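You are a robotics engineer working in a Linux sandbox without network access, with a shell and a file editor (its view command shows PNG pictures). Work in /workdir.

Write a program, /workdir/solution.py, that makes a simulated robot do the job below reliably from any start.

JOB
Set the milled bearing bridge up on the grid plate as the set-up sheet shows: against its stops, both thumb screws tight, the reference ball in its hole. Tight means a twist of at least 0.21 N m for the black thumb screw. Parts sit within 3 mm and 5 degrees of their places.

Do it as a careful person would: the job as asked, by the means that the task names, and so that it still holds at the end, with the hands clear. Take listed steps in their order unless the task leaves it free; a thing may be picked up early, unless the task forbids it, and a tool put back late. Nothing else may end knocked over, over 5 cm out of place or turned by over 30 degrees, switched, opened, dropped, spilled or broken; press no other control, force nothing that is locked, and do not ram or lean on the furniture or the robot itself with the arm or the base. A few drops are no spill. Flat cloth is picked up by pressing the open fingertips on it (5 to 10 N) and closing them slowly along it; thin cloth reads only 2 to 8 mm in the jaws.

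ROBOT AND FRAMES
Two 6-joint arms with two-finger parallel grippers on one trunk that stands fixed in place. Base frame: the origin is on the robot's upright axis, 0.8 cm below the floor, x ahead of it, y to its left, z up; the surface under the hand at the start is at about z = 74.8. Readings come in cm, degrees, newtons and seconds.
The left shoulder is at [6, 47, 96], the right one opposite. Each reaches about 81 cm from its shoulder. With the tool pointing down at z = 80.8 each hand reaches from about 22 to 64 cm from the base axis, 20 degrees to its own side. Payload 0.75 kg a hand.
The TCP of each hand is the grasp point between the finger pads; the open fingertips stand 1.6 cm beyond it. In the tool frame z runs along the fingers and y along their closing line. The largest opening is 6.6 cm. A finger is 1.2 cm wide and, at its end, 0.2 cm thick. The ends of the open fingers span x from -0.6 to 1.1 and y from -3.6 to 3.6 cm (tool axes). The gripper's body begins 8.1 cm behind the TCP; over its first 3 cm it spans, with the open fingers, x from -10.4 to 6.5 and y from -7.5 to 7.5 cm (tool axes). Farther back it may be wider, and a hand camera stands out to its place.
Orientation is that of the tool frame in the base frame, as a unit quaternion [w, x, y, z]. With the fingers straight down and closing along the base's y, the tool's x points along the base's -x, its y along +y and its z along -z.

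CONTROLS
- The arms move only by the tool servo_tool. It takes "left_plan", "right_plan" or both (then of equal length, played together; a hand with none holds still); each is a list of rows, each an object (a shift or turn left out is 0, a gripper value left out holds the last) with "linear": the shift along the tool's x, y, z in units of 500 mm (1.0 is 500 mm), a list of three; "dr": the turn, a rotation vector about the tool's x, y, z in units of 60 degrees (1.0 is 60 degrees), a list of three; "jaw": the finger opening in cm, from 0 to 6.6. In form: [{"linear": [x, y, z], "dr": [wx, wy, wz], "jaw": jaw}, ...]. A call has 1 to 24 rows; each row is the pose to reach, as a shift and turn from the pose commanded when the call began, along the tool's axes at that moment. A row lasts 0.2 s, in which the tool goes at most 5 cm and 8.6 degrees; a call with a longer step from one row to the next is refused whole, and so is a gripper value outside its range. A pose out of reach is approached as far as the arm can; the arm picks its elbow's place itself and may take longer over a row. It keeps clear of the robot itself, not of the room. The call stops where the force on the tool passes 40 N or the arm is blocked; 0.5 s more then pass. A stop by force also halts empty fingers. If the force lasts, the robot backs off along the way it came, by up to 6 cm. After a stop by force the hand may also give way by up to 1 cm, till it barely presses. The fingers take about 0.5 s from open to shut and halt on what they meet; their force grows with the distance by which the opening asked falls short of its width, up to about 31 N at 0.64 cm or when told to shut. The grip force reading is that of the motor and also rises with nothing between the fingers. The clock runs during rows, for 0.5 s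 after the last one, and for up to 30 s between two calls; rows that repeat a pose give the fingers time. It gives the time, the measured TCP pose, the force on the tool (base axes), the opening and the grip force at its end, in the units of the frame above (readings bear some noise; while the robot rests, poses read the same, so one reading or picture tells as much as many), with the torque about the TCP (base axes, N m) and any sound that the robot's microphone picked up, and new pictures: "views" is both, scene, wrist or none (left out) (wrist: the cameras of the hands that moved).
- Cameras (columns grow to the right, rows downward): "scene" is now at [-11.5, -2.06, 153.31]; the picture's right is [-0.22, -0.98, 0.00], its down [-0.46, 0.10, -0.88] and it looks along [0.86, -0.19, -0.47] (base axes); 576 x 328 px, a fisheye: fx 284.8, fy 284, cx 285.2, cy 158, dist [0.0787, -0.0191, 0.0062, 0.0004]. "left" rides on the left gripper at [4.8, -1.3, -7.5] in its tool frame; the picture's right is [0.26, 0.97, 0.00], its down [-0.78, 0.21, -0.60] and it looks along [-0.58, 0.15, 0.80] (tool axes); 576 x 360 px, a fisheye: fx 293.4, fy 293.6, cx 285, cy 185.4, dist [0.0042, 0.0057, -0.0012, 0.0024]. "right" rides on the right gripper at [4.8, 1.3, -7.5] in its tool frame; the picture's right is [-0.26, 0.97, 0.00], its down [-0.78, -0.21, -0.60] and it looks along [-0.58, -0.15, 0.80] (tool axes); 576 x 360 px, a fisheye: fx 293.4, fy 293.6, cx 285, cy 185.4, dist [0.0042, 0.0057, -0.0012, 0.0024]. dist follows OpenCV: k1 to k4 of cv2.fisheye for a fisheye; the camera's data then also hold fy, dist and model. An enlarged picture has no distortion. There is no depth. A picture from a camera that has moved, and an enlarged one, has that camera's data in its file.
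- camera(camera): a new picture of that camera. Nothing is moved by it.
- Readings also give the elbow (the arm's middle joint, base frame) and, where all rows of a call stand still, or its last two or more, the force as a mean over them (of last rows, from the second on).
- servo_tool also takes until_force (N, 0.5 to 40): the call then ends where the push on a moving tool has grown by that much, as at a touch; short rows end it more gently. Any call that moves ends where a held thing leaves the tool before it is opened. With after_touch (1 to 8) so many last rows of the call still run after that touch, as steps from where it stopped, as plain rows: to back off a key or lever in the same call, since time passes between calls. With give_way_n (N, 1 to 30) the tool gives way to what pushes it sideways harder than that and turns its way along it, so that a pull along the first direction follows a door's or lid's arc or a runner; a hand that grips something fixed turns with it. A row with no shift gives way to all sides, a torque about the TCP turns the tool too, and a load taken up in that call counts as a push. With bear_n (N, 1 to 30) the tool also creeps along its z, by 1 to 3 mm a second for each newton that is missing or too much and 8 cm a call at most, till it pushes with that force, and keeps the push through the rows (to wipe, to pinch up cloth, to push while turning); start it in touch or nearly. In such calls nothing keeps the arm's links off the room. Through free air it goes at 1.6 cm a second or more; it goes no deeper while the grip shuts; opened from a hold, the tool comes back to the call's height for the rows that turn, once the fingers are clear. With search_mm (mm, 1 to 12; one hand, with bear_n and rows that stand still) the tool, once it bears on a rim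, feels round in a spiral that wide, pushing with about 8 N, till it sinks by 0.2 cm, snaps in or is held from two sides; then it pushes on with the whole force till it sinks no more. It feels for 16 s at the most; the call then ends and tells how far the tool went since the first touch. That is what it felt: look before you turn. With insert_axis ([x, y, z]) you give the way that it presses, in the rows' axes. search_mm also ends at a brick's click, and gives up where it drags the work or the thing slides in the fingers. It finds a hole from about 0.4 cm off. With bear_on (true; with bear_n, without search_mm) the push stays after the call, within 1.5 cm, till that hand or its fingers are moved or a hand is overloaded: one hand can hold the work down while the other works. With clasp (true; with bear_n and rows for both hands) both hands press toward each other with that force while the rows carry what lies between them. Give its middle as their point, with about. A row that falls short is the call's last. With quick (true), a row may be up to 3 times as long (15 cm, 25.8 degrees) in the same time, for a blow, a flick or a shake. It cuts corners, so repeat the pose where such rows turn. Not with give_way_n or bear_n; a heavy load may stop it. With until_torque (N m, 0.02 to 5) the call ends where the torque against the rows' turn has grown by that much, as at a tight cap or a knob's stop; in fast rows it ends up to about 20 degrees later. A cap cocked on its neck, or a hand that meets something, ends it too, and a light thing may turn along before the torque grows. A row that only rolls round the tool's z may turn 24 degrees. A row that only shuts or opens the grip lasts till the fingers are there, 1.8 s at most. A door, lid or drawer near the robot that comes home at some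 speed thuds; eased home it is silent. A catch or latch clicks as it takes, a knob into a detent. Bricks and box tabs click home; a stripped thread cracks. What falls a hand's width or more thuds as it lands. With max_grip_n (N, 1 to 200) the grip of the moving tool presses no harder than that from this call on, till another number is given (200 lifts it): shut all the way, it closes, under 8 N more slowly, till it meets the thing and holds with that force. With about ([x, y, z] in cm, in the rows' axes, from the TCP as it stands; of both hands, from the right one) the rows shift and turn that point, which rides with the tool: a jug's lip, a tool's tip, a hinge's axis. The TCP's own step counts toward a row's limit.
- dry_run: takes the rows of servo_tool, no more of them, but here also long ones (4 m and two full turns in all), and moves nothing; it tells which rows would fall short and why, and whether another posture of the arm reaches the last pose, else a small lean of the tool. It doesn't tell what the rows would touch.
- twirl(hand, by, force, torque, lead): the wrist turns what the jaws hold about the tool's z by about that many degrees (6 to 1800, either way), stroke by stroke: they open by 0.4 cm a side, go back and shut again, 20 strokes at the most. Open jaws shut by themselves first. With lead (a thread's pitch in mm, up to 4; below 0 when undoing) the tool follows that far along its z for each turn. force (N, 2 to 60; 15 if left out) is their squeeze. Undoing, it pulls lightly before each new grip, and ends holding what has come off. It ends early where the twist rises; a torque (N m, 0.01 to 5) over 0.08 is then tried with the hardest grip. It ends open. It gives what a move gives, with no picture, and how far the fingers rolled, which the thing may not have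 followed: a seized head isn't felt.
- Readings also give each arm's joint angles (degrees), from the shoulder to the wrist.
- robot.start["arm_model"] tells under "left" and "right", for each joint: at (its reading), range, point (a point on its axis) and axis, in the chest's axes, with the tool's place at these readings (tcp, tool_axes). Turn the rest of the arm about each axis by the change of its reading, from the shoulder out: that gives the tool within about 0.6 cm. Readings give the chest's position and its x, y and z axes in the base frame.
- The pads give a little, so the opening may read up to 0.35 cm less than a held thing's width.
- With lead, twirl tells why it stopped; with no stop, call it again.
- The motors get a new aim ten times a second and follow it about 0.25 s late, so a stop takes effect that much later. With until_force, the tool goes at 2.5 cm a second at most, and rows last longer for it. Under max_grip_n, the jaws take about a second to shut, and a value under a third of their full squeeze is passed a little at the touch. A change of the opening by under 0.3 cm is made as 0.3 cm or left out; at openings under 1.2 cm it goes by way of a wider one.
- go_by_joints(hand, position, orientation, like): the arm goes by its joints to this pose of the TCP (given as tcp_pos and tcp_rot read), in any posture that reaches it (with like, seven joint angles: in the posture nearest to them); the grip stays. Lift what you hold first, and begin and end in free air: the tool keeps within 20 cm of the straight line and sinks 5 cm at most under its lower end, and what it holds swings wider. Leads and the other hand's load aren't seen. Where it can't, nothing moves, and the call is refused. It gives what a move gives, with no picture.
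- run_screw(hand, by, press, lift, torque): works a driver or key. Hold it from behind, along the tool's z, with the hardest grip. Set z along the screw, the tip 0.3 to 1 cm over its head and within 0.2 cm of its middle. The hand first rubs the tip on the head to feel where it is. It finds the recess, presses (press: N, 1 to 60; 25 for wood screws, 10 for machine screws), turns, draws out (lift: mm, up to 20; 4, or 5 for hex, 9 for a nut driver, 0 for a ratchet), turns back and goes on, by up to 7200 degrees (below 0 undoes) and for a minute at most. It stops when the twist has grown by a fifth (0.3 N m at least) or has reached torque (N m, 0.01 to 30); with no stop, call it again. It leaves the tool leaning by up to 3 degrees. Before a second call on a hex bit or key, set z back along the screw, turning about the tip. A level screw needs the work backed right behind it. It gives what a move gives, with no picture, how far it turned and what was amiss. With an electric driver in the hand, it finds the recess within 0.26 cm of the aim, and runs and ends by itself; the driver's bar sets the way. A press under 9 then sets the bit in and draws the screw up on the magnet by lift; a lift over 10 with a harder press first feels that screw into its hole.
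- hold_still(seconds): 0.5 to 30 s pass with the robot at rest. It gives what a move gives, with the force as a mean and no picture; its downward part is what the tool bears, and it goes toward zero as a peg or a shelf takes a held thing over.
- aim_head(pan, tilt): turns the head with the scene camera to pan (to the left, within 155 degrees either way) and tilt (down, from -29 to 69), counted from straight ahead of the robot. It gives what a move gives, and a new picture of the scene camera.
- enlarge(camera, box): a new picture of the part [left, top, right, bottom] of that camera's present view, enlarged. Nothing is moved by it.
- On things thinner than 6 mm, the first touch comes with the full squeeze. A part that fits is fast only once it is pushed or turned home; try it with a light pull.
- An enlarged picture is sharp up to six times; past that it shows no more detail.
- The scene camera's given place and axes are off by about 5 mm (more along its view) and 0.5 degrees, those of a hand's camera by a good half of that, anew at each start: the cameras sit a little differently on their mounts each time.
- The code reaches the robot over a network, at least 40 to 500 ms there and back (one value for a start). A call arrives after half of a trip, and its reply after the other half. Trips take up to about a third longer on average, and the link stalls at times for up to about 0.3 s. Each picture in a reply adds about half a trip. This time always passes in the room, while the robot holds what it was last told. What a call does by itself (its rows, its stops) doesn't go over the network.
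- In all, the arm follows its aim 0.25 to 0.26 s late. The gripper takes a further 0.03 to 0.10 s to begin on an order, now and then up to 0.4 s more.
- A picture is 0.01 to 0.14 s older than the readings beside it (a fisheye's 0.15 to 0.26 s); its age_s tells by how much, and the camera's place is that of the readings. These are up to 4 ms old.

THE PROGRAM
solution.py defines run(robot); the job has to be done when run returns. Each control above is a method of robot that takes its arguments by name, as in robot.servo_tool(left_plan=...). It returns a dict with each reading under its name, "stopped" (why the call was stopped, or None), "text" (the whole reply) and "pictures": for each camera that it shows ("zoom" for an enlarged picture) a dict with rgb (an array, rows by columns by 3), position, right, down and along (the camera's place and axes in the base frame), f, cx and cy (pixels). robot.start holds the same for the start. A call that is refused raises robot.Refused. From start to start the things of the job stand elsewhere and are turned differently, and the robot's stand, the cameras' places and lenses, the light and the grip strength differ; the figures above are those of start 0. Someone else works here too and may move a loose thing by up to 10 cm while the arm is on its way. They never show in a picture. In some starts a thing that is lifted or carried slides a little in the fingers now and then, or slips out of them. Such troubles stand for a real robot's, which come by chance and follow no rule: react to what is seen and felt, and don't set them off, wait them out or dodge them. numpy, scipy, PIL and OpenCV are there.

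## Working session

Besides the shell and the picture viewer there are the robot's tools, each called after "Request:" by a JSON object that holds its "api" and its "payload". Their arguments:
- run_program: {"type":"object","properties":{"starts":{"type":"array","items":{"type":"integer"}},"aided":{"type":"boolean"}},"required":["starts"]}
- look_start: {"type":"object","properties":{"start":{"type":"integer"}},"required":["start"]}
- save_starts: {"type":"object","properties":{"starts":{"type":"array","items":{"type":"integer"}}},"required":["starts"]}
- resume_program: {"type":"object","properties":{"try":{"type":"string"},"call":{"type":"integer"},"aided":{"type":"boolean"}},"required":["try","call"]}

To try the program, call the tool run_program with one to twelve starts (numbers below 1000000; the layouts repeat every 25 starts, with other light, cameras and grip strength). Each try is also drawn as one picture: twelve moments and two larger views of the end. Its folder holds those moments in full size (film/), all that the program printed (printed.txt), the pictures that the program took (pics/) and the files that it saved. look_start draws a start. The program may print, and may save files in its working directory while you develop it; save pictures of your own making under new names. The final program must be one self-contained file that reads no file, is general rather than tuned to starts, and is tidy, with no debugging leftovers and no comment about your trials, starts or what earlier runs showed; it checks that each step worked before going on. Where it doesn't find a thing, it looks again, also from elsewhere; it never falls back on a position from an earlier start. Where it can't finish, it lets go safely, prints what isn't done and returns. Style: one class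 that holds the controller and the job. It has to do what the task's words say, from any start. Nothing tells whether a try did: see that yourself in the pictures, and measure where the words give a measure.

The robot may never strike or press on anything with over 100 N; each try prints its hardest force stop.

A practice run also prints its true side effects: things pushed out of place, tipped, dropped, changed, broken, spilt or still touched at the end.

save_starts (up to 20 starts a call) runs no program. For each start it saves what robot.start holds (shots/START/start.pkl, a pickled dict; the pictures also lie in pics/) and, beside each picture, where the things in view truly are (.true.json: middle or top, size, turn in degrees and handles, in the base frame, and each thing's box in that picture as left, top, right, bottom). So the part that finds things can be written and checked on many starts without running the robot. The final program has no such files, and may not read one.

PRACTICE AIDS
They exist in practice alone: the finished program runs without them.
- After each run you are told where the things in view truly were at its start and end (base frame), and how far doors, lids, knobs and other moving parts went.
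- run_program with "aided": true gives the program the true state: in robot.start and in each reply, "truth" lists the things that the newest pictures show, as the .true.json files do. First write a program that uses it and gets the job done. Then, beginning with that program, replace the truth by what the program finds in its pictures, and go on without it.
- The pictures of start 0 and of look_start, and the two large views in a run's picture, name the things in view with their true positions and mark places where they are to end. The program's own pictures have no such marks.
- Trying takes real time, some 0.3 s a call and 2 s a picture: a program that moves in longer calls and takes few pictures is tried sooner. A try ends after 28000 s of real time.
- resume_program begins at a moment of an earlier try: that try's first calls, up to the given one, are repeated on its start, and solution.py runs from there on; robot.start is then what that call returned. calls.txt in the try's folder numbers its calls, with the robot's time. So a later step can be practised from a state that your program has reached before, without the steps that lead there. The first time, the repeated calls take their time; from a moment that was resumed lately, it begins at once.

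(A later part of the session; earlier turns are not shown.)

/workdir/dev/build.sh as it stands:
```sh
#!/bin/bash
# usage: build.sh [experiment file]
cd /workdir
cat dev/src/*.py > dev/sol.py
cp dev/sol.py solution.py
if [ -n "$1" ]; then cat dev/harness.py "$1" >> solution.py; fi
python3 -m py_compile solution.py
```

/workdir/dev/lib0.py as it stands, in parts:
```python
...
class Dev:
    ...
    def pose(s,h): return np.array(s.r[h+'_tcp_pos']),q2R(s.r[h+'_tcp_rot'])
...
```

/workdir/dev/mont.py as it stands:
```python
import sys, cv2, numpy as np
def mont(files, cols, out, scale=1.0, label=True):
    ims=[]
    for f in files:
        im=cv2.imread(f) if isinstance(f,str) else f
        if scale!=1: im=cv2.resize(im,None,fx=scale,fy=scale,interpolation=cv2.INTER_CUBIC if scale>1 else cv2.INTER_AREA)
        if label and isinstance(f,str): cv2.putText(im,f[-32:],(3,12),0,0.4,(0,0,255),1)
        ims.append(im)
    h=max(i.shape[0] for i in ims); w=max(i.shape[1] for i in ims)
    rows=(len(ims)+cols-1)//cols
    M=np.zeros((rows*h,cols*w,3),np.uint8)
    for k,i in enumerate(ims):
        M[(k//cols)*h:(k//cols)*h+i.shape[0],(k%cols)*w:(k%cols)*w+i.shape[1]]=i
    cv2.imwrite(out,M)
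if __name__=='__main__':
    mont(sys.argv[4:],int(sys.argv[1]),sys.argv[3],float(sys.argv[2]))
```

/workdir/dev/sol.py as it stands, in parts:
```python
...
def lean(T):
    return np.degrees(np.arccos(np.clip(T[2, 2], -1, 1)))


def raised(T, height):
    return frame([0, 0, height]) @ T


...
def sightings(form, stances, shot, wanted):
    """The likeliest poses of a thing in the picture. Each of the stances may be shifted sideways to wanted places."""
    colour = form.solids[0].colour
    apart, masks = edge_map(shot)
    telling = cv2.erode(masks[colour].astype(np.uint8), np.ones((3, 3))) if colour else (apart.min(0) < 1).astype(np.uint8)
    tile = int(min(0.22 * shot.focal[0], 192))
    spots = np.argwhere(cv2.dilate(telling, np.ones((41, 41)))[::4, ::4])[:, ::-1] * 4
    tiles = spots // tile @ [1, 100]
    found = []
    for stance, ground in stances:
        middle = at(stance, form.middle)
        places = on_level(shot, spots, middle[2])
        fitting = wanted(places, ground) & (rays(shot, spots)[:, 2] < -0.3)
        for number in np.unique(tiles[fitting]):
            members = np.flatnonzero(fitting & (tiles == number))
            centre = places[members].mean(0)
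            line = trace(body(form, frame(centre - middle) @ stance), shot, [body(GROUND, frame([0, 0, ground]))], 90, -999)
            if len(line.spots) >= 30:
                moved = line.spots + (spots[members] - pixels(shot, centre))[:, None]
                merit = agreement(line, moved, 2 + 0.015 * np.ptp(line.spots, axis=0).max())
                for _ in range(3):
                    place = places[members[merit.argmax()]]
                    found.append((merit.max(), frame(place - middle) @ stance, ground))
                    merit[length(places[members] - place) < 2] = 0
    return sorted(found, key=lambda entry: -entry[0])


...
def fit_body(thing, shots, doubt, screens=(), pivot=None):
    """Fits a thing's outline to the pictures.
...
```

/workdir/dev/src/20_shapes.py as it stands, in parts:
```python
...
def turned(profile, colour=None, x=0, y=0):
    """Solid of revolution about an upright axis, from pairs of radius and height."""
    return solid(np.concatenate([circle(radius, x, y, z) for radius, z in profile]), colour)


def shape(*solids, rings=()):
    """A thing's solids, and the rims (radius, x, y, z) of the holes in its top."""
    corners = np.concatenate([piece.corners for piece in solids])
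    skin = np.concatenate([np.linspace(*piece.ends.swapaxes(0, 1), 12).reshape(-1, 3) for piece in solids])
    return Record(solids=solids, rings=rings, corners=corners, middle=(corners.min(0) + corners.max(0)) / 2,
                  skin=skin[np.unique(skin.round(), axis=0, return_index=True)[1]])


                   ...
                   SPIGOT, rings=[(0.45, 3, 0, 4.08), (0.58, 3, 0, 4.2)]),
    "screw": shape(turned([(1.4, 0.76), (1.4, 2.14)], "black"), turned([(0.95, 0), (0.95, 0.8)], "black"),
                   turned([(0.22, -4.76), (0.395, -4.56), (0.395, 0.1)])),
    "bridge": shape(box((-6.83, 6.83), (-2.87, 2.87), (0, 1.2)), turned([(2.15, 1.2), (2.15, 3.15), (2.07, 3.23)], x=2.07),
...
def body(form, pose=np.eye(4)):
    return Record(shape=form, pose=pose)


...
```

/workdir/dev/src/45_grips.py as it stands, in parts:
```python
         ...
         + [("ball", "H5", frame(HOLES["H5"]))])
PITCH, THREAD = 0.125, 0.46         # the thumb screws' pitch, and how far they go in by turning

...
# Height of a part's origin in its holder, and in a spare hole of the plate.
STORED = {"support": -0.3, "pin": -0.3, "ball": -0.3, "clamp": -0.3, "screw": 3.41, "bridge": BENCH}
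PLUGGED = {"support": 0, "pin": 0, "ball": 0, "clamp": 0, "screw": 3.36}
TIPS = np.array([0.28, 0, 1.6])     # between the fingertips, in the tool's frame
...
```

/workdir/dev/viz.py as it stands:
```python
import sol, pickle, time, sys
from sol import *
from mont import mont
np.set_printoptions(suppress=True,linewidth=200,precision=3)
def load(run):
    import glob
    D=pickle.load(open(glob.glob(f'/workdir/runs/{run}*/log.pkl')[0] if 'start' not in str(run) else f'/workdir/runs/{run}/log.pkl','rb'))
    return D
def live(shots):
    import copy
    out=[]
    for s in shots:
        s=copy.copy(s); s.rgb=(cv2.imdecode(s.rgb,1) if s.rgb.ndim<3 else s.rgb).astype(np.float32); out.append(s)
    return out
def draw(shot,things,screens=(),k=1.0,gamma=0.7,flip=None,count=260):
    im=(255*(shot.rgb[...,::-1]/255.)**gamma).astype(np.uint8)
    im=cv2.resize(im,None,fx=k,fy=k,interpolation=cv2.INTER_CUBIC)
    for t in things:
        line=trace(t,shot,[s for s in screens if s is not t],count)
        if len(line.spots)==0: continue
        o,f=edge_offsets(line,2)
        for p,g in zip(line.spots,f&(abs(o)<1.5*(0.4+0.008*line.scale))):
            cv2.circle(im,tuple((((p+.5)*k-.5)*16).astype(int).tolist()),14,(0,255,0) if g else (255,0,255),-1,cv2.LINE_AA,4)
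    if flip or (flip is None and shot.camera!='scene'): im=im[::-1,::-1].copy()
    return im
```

View /tmp/m.png

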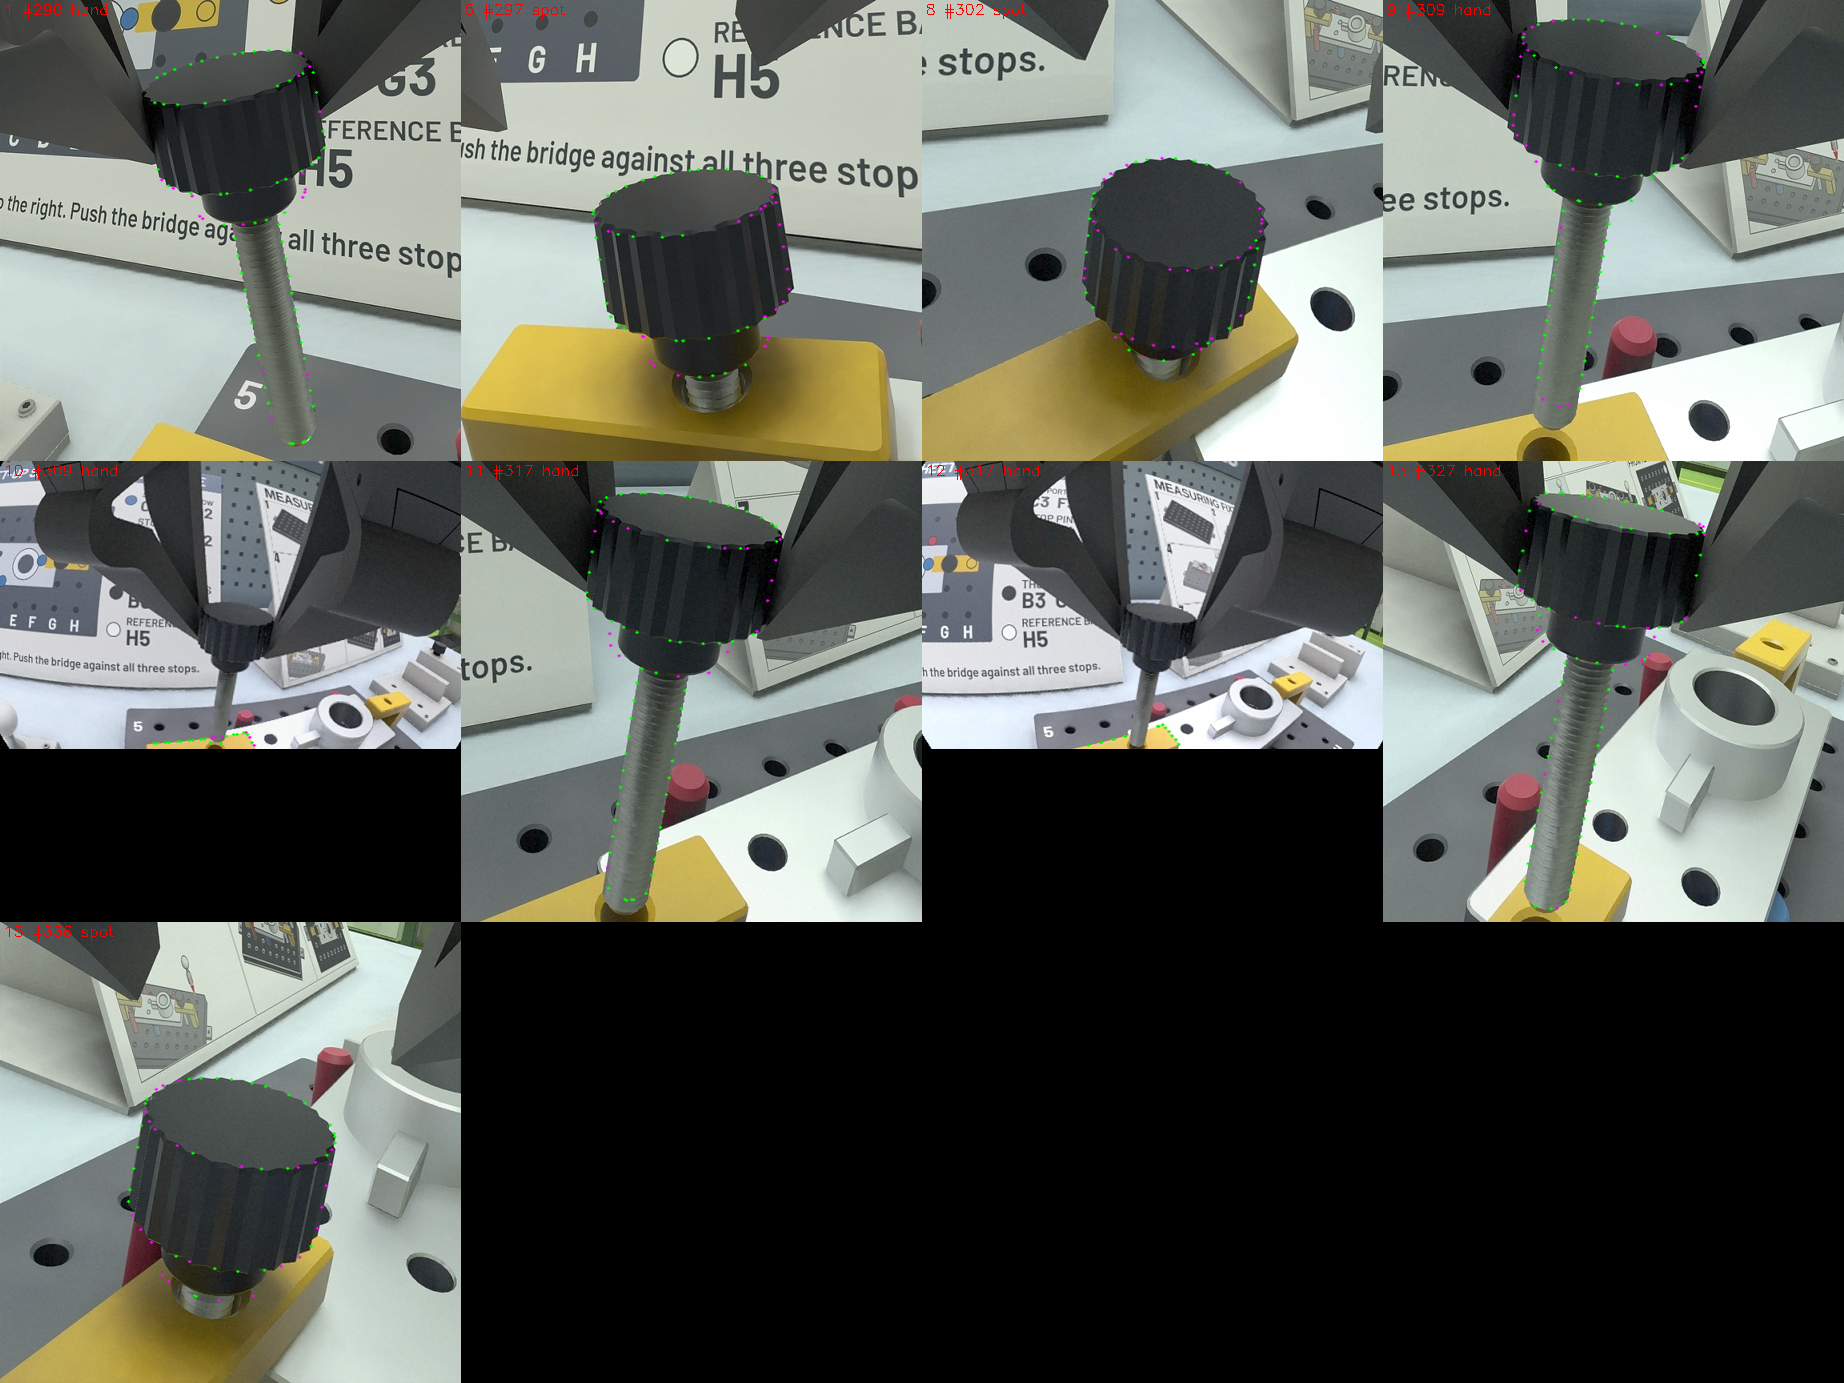

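```bash
cd /workdir && cat > dev/an14.py <<'E'
from viz import *
K=[k for r in ('021_start1','023_start1') for k in load(r)['keep'] if k['kind']=='screw']
seen={}
for i,k in enumerate(K): seen[(k['n'],i>6)]=k
K=list(seen.values())
def mk(p):
    rk,z0,z1,rc,rs,rt,zt,ch,bv=p
    return shape(turned([(rk,z0),(rk,z1-bv),(rk-bv,z1)],'black'),turned([(rc,0),(rc,z0+.05)],'black'),turned([(rt,z1-6.9),(rs,z1-6.9+ch),(rs,.1)]))
p=np.array([1.38,.76,2.14,.78,.395,.25,0,.15,.05])
shots=[live(k['shots']) for k in K]; poses=[k['pose'] if i>=5 else raised(k['pose'],-.24) for i,k in enumerate(K)]
def fit(p,doubt=1):
    S=mk(p); return [fit_body(body(S,P),s,np.array(k['doubt'])*doubt,[x for x in k['screens']],k['pivot']) for k,s,P in zip(K,shots,poses)]
F=fit(p); poses=[f.pose for f in F]; best=np.mean([f.merit+f.share for f in fit(p,.4)]); print(best,[round(f.merit,2) for f in F])
for rnd in range(2):
  for i,d in ((0,.025),(1,.05),(2,.05),(3,.03),(4,.015),(5,.04),(7,.04),(8,.03)):
    for s in (1,-1):
        q=p.copy(); q[i]+=s*d
        if q[8]<0.005: continue
        G=fit(q,.4); m=np.mean([f.merit+f.share for f in G])
        if m>best: best,p,F=m,q,G; poses=[f.pose for f in F]; print(round(m,3),p,flush=True); break
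for k,f in zip(K,F): print(k['n'],k['tag'],f.pose[:3,3],round(lean(f.pose),1),round(f.merit,2))
mont([draw(s[0],[body(mk(p),f.pose)],k['screens'],k=.66,count=150) for k,s,f in zip(K,shots,F)],5,'/tmp/m.png')
E
time python3 dev/an14.py
```

```text
1.5113371251644225 [np.float64(0.66), np.float64(0.8), np.float64(0.65), np.float64(0.7), np.float64(0.68), np.float64(0.69), np.float64(0.82), np.float64(0.76), np.float64(0.7), np.float64(0.8), np.float64(0.84), np.float64(0.83), np.float64(0.7), np.float64(0.71), np.float64(0.66)]
1.541 [1.38  0.81  2.14  0.78  0.395 0.25  0.    0.15  0.05 ]
1.545 [1.38 0.81 2.14 0.78 0.38 0.25 0.   0.15 0.05]
1.548 [1.38 0.81 2.14 0.78 0.38 0.29 0.   0.15 0.05]
1.565 [1.38 0.81 2.14 0.78 0.38 0.29 0.   0.19 0.05]
1.569 [1.38 0.81 2.14 0.78 0.38 0.29 0.   0.23 0.05]
283 spot [34.887  0.273  3.543] 0.7 0.74
291 hand [-7.405 -0.203 10.474] 1.7 0.8
298 spot [-7.516 -0.155  4.778] 0.4 0.69
304 spot [-7.506 -0.05   4.749] 0.4 0.72
391 spot [-7.519 -0.017  4.179] 0.5 0.72
282 spot [35.134  0.2    3.479] 0.8 0.73
290 hand [-7.27  -0.026 10.64 ] 1.3 0.83
297 spot [-7.712  0.566  4.717] 9.7 0.76
302 spot [-7.767  0.622  4.718] 10.0 0.73
309 hand [-7.906 -0.49  10.76 ] 1.8 0.82
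317 hand [-7.888 -0.482 10.481] 5.5 0.86
327 hand [-7.923 -0.208 10.728] 5.6 0.81
336 spot [-7.55  -0.067  4.724] 0.2 0.75
339 spot [-7.5   -0.068  4.692] 0.4 0.71
404 spot [-7.513  0.004  4.207] 0.2 0.67
real	0m30.047s
user	0m58.599s
sys	0m0.287s
```

View /tmp/m.png

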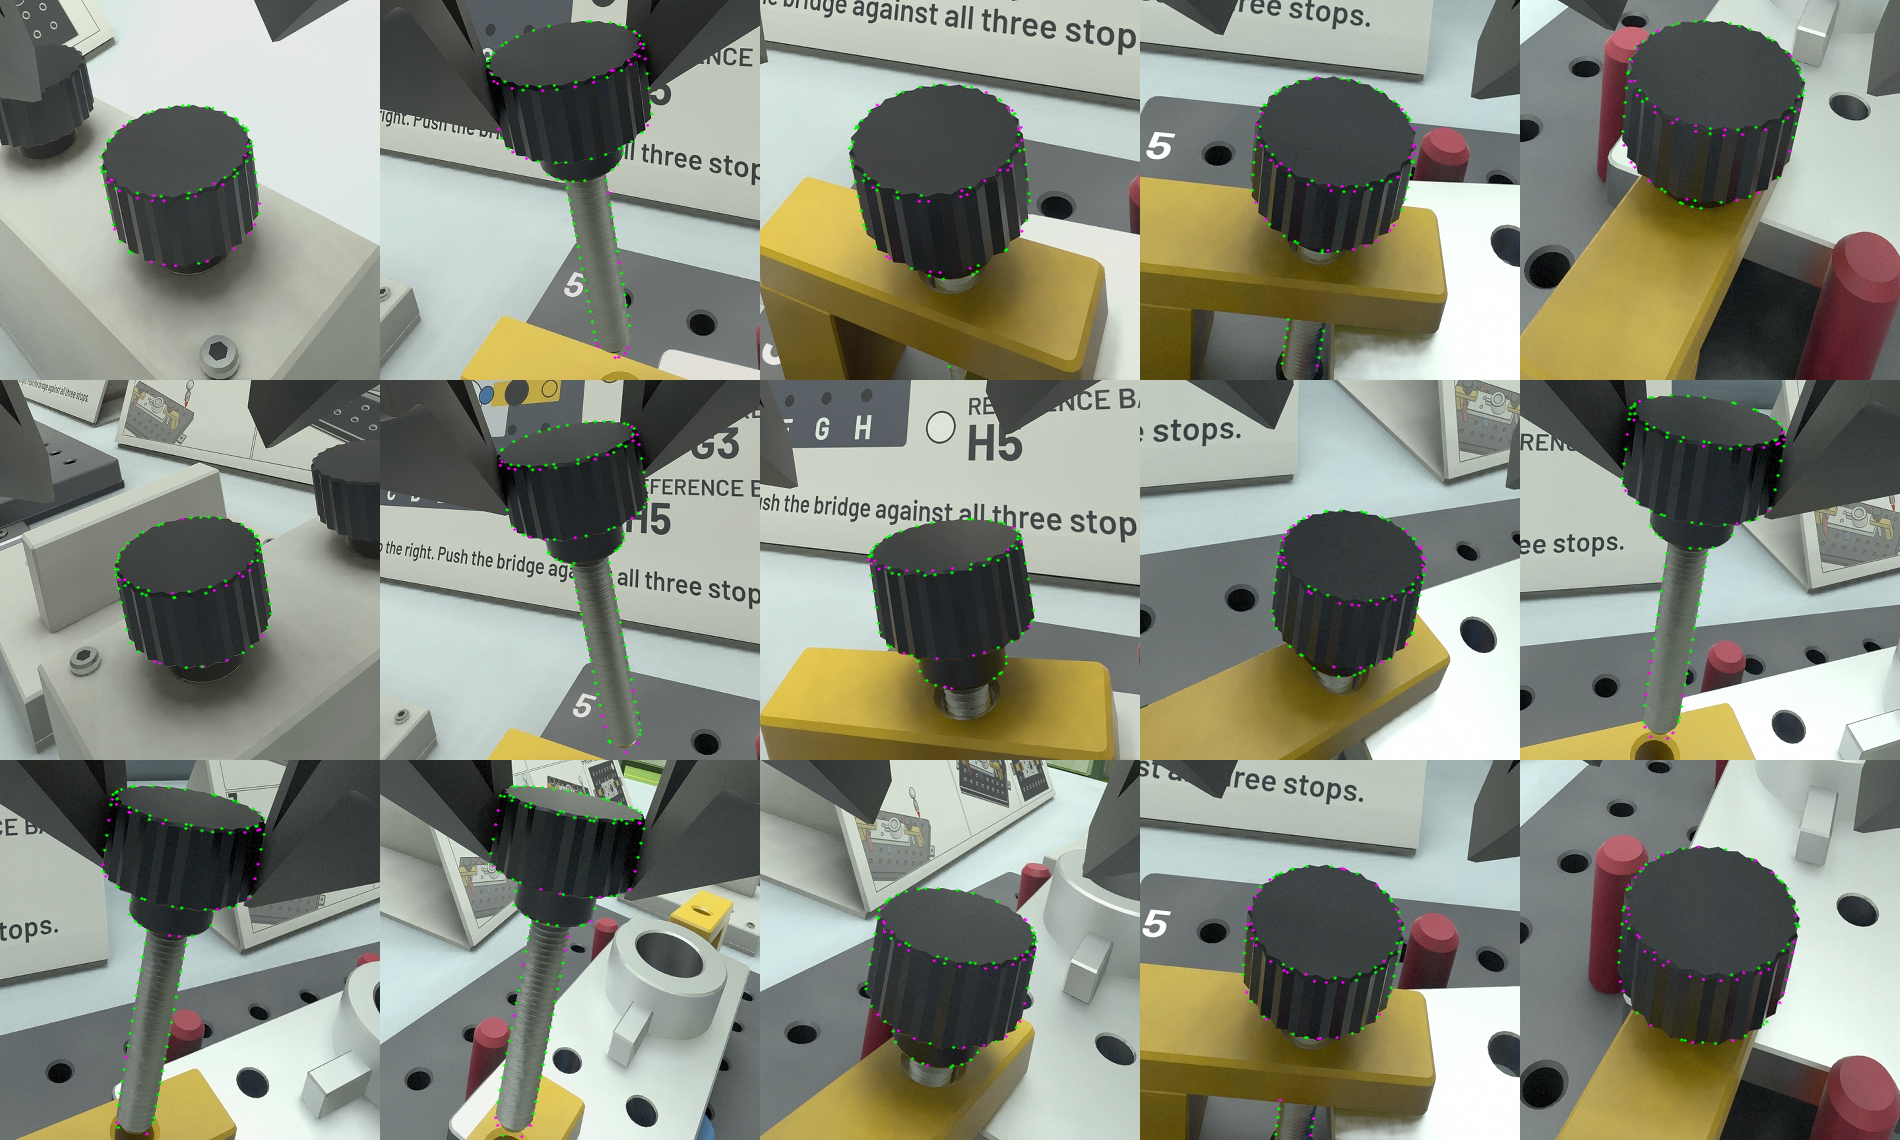

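```bash
cd /workdir && python3 - <<'E'
p='dev/an14.py'; s=open(p).read()
s=s.replace("turned([(rk,z0),(rk,z1-bv),(rk-bv,z1)],'black')","turned([(rk,z0),(rk,z1)],'black')").replace("(rt,z1-6.9),(rs,z1-6.9+ch)","(rt,zt),(rs,zt+ch)")
s=s.replace("[1.38,.76,2.14,.78,.395,.25,0,.15,.05]","[1.38,.81,2.12,.78,.39,.28,-4.62,.12,.05]").replace("((0,.025),(1,.05),(2,.05),(3,.03),(4,.015),(5,.04),(7,.04),(8,.03))","((6,.05),(1,.03),(2,.03),(3,.02),(4,.01),(5,.04),(7,.04))").replace("range(2)","range(3)")
open(p,'w').write(s)
E
time python3 dev/an14.py
```

```text
1.5572972097775557 [np.float64(0.76), np.float64(0.81), np.float64(0.72), np.float64(0.74), np.float64(0.64), np.float64(0.77), np.float64(0.83), np.float64(0.81), np.float64(0.73), np.float64(0.84), np.float64(0.85), np.float64(0.84), np.float64(0.76), np.float64(0.7), np.float64(0.71)]
1.571 [ 1.38  0.81  2.12  0.78  0.39  0.28 -4.67  0.12  0.05]
1.573 [ 1.38  0.81  2.12  0.78  0.39  0.32 -4.67  0.12  0.05]
283 spot [34.864  0.276  3.529] 1.9 0.73
291 hand [-7.427 -0.174 10.458] 2.1 0.82
298 spot [-7.539 -0.119  4.724] 0.2 0.71
304 spot [-7.507  0.011  4.674] 0.2 0.73
391 spot [-7.415  0.028  4.087] 0.2 0.67
282 spot [35.15   0.196  3.484] 1.8 0.74
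290 hand [-7.276 -0.016 10.632] 2.0 0.88
297 spot [-7.725  0.578  4.703] 9.1 0.8
302 spot [-7.74   0.645  4.668] 10.3 0.76
309 hand [-7.891 -0.455 10.741] 1.1 0.84
317 hand [-7.858 -0.435 10.46 ] 4.7 0.86
327 hand [-7.888 -0.19  10.716] 4.7 0.85
336 spot [-7.514 -0.047  4.699] 0.6 0.75
339 spot [-7.5   -0.042  4.656] 0.2 0.71
404 spot [-7.445  0.036  4.116] 0.4 0.71
real	0m36.820s
user	1m12.268s
sys	0m0.283s
```

```bash
cd /workdir && python3 - <<'E'
p='dev/src/20_shapes.py'; s=open(p).read()
s=s.replace("""turned([(1.4, 0.76), (1.4, 2.14)], "black"), turned([(0.95, 0), (0.95, 0.8)], "black"),
                   turned([(0.22, -4.76), (0.395, -4.56), (0.395, 0.1)])""","""turned([(1.39, 0.83), (1.39, 2.15)], "black"), turned([(0.78, 0), (0.78, 0.9)], "black"),
                   turned([(0.3, -4.7), (0.39, -4.58), (0.39, 0.1)])""")
open(p,'w').write(s)
p='dev/src/45_grips.py'; s=open(p).read()
s=s.replace("0.125, 0.46 ","0.125, 0.5  ").replace('"screw": 3.41','"screw": 3.4').replace('"screw": 3.36}','"screw": 3.3}')
open(p,'w').write(s)
E
bash dev/build.sh; python3 dev/lay.py; cat dev/plan.py; ls runs/009_start11 runs/009_start11/pics runs/004_start14/pics | head -40
```

```text
0 [56.7  4.5 76.9] -75.5 bridge (array([ 29.4, -14.7, -26.5]), 'boss at', array([ 49.4, -29.6,  74.8]))
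3 [57.3  3.5 75.9] -76.7 bridge (array([ 16.7, -20.7, -17.3]), 'boss at', array([ 40.9, -19.5,  73.8]))
5 [ 40.5 -42.7  76.4] -125.5 bridge None
6 [ 65.  -12.8  76.1] -78.5 bridge (array([ 16.5, -21.8, -17.5]), 'boss at', array([ 46.8, -35.3,  74.1]))
7 [ 62.  -10.   76.6] -86.7 bridge (array([ 26.8, -12.5,  15.7]), 'boss at', array([ 51.7, -39.4,  74.4]))
11 [ 33.4 -75.5  76.4] -134.4 bridge (array([ 15.9, -19.4, -23.6]), 'boss at', array([  6.5, -73.9,  74.2]))
14 [ 39.1 -43.2  76.6] -128.3 bridge (array([ 25.5, -20.2,  -7.7]), 'boss at', array([  6. , -52.1,  74.5]))
15 [ 54.7 -23.4  75.2] -102.8 bridge (array([ 15. , -18.1, -26.2]), 'boss at', array([ 32.4, -35.6,  73.1]))
20 [ 32.3 -47.6  76.6] -137.0 bridge None
23 [58.3 -8.2 75.6] -89.8 bridge (array([ 27.1, -19.2, -20.2]), 'boss at', array([ 38.5, -37.3,  73.4]))
25 [ 61.7 -14.8  76.4] -75.6 bridge (array([ 29.4, -14.7, -26.5]), 'boss at', array([ 54.4, -48.9,  74.2]))
28 [57.3  3.5 75.4] -76.7 bridge (array([ 16.7, -20.7, -17.3]), 'boss at', array([ 40.9, -19.5,  73.3]))
29 [ 40.4 -43.3  76.4] -127.6 bridge (array([ 20.1, -21. ,  14.5]), 'boss at', array([ 10.7, -48.3,  74.3]))
30 [ 40.5 -42.7  76.1] -125.5 bridge None
34 [65.4 -9.5 76.4] -89.1 bridge (array([ 29.7, -13.4,  -2.9]), 'boss at', array([ 52.3, -41.4,  74.2]))
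36 [ 56.8 -10.   76.8] -89.4 bridge (array([ 15.9, -19.4, -23.6]), 'boss at', array([ 36.7, -27.9,  74.6]))
38 [ 39.  -41.7  76.6] -128.1 bridge (array([ 14.2, -22.6,  38. ]), 'boss at', array([ 12.4, -40.9,  74.5]))
41 [ 39.6 -40.7  76.4] -123.7 bridge (array([ 26.2, -13.7,  13.8]), 'boss at', array([ 13. , -56.7,  74.3]))
100 [ 61.7 -14.8  76.1] -75.5 bridge (array([ 29.4, -14.7, -26.5]), 'boss at', array([ 54.4, -48.9,  74. ]))
103 [ 61.9 -16.   76.4] -76.7 bridge (array([ 16.7, -20.7, -17.3]), 'boss at', array([ 45.5, -39. ,  74.2]))
115 [ 54.7 -23.4  75.4] -102.8 bridge (array([ 15. , -18.1, -26.2]), 'boss at', array([ 32.4, -35.6,  73.3]))
112 [ 41.4 -42.3  75.4] -125.9 bridge (array([23.5, -8. ,  2.9]), 'boss at', array([ 20. , -58.3,  73.4]))
from lay import *
TR={'support':[(-29.7,1.3),(-33.9,-3.5),(-25.5,-3.5)],'pin':[(-33.9,1.3),(-25.5,1.3),(-29.7,-3.5)],'ball':[(-21.3,1.3)],'clamp':[(21.3,.28),(21.3,5.7)],'screw':[(35,.28),(35,5.7)]}
def make(n,cls=SetUp,robot=None):
    job=cls(robot or Record(start=start(1))); job.base=inverse(true_plate(n))
    job.fences.append(body(shape(box((-40, 19), (-63, 63), (78.5, 85))), job.base))
    for a in job.arms:
        a.root=job.base@frame(a.shoulder); a.views=[0]*7 if length(a.root[:2,3])<92 else []
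    left={k:list(v) for k,v in TR.items()}
    for p in job.parts:
        if p.kind=='bridge': p.pose=true_bridge(n)
        else: p.pose=frame([*left[p.kind].pop(),STORED[p.kind]]); job.fixed.append(holder(p.kind,p.pose))
    return job
def gname(part,g):
    t=np.degrees(np.arccos(-g.pose[2,2])); return ('e' if g.width>6 else '')+'%d'%round(t*(-1 if g.pose[2,0]>0 else 1))+('s' if g.cost>=2+(g.width>6)+(g.pose[2,0]>0) else '')
def pname(part,P):
    h=[k for k,v in HOLES.items() if length(v[:2]-P[:2,3])<.1]; return (h[0] if h else '(%d,%d)'%tuple(P[:2,3]))+('/%d'%round(bearing(P[:3,0])) if part.kind=='clamp' else '')
if __name__=='__main__':
  for n in map(int,sys.argv[1:]):
    t=time.time(); job=make(n); out=[]
    for kind,name,goal in SHEET:
        part=min((p for p in job.parts if p.kind==kind and p.goal is None),key=lambda p: np.inf if p.pose is None else 3*p.pose[1,3]+abs(p.pose[0,3])); part.goal=goal; legs=[]
        try:
            if part.pose is None: raise RuntimeError
            while not job.in_place(part) and len(legs)<6:
                a,g,P=job.route(part); legs.append(a.name[0].upper()+gname(part,g)+'>'+pname(part,P)); part.pose=P
            if kind=='screw':
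                for c in job.parts:
                    if c.kind=='clamp': c.pose=c.goal
                a,g,h=job.stroke(part); legs.append('turn'+a.name[0].upper()+gname(part,g)+':%d'%np.ptp(h))
        except RuntimeError as e: legs.append('FAIL'); part.pose=goal
        out.append(kind[:2]+' '+' '.join(legs))
    print(n,'%.0fs'%(time.time()-t),' | '.join(out),flush=True)
runs/004_start14/pics:
000_left.json
000_left.png
000_right.json
000_right.png
000_scene.json
000_scene.png
001_zoom.json
001_zoom.png
002_zoom.json
002_zoom.png
003_zoom.json
003_zoom.png
004_zoom.json
004_zoom.png
005_zoom.json
005_zoom.png
006_zoom.json
006_zoom.png
007_zoom.json
007_zoom.png
008_zoom.json
008_zoom.png

runs/009_start11:
calls.txt
film
film.png
pics
printed.txt
solution.py

runs/009_start11/pics:
000_left.json
000_left.png
000_right.json
000_right.png
000_scene.json
000_scene.png
002_right.json
```

View /workdir/runs/009_start14/film.png

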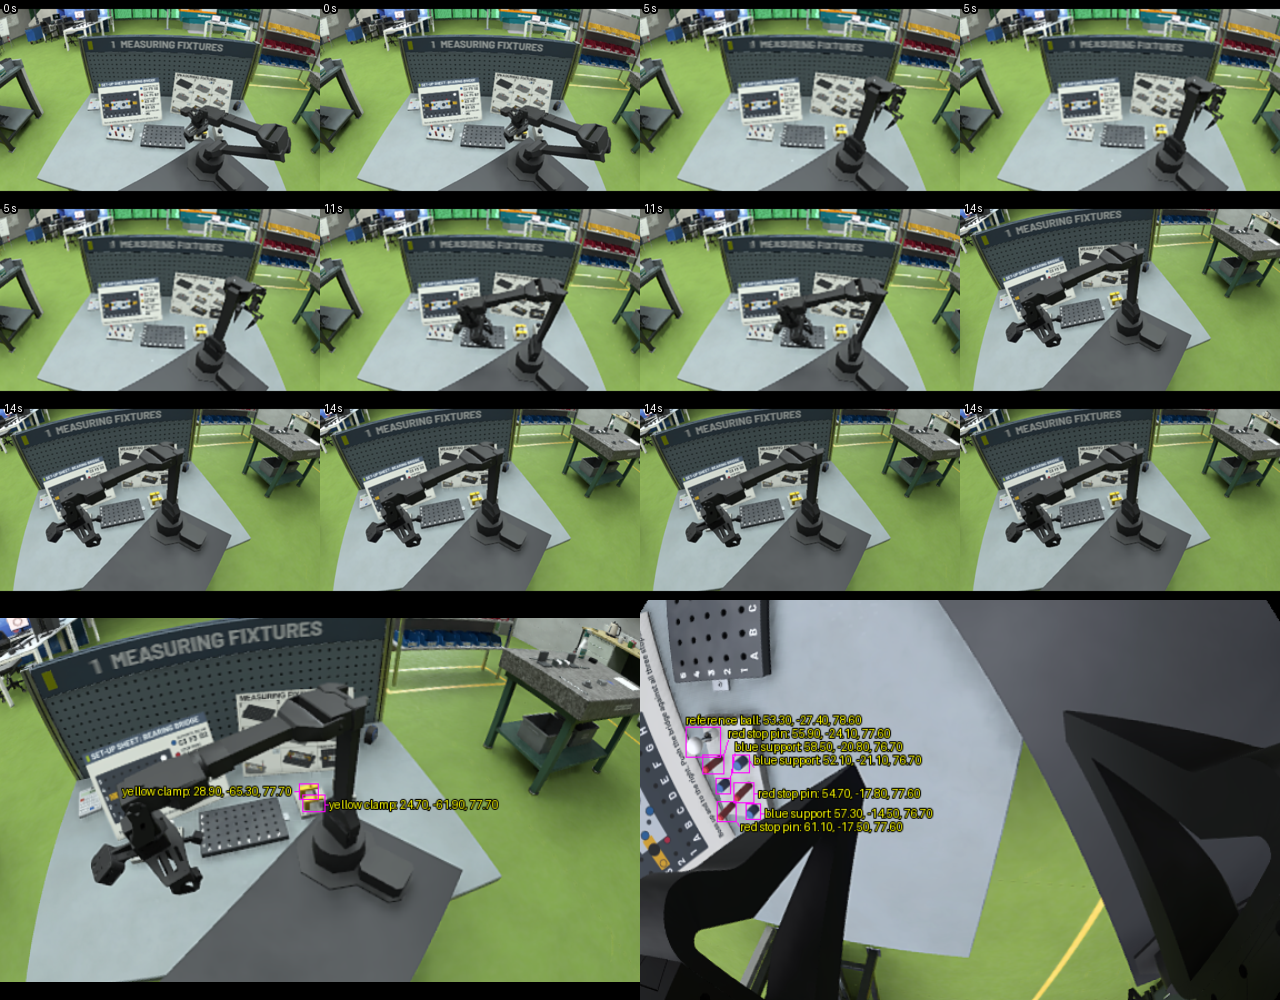

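```bash
cd /workdir && python3 dev/plan.py 0 2 6 7 14 15 34 38 100 112 2>&1 | cut -c1-420
```

```text
0 7s su L30>C3 | su L38>F3 | su L30>D2 | pi L30>C4 | pi L45>F4 | pi L18>B2 | br R45>(0,0) | cl Re30>E1/0 L30>A3/0 | cl Re38>H1/75 R45>H3/155 | sc R30>E1 L30>B3 turnL18:70 | sc R38>G3 turnR38:70 | ba L30>E1 R52>H5
2 6s su L38>C3 | su L30>C1 R30>F3 | su L38>D2 | pi L38>C4 | pi L30>C1 R38>F4 | pi L30>B2 | br R30>(0,0) | cl R30>B1/-15 L30>A3/0 | cl Re30>H1/60 R30>H3/180 | sc R38>B3 turnL38:70 | sc R30>G3 turnR30:70 | ba L30>C1 R38>H5
6 6s su L45>A1 R38>C3 | su L45>A1 R38>F3 | su L45>A1 R38>D2 | pi L45>A1 R52>C4 | pi L45>A1 R38>F4 | pi L45>A1 R38>B2 | br R38>(0,0) | cl Re30>C1/-15 Re45>A3/0 | cl Re38>H1/60 R38>H3/145 | sc R38>B3 turnR45:56 | sc R38>G3 turnR38:70 | ba L45>A1 R45>H5
7 7s su L38>A1 R38>C3 | su L38>A1 R38>F3 | su L38>A1 R38>D2 | pi L38>A1 R45>C4 | pi L38>A1 R38>F4 | pi L45>B2 | br R30>(0,0) | cl R18>E1/-90 R45>A3/-35 | cl Re30>G1/60 R38s>H3/180 | sc R38>B3 turnR45:56 | sc R30>G3 turnR30:70 | ba L38>A1 R38>H5
14 4s su R18>C3 | su R18>F3 | su R18>D2 | pi R18>C4 | pi R18>F4 | pi R30>B2 | br FAIL | cl R18>A3/0 | cl R18>H3/180 | sc R18>B3 turnR18:70 | sc R18>G3 turnR5:70 | ba R18>H5
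15 10s su R45>C3 | su L45s>(-20,-15) R45s>F3 | su L45s>(-20,-15) R45s>D2 | pi L45s>(-20,-14) R45s>C4 | pi L45s>(-20,-14) R45s>F4 | pi L45s>(-20,-14) R45s>B2 | br R18>(0,0) | cl R30>A3/0 | cl R18>H3/180 | sc R18>B3 turnR18:70 | sc R18>G3 turnR18:70 | ba R38>H5
34 7s su L38>A1 R52>C3 | su L45>B1 R38>F3 | su L45>B1 R38>D2 | pi FAIL | pi L38>A1 R45>F4 | pi L52s>B2 | br R38>(0,0) | cl FAIL | cl Re30>H1/60 R38>H3/165 | sc R52>B3 FAIL | sc R30>G3 turnR38:69 | ba L45>A1 R45>H5
38 4s su R18>C3 | su R30>F3 | su R18>D2 | pi R18>C4 | pi R18>F4 | pi R30>B2 | br FAIL | cl R5>A3/0 | cl R18>H3/180 | sc R18>B3 turnR18:70 | sc R18>G3 turnR5:70 | ba R18>H5
100 6s su R52>C3 | su L45>A1 R30>F3 | su L45>A1 R30>D2 | pi L45>A1 R38>C4 | pi L45>A1 R30>F4 | pi L45>A1 R30>B2 | br R30>(0,0) | cl Re30>A3/0 | cl Re30>H1/30 R30>H3/155 | sc R30>B3 turnR38:70 | sc R38>G3 turnR30:70 | ba R52s>H5
112 4s su R18>C3 | su R30>F3 | su R18>D2 | pi R18>C4 | pi R18>F4 | pi R30>B2 | br R-30s>(-20,-16) R18>(0,0) | cl R18>A3/0 | cl R18>H3/180 | sc R18>B3 turnR18:70 | sc R18>G3 turnR5:69 | ba R18>H5
```

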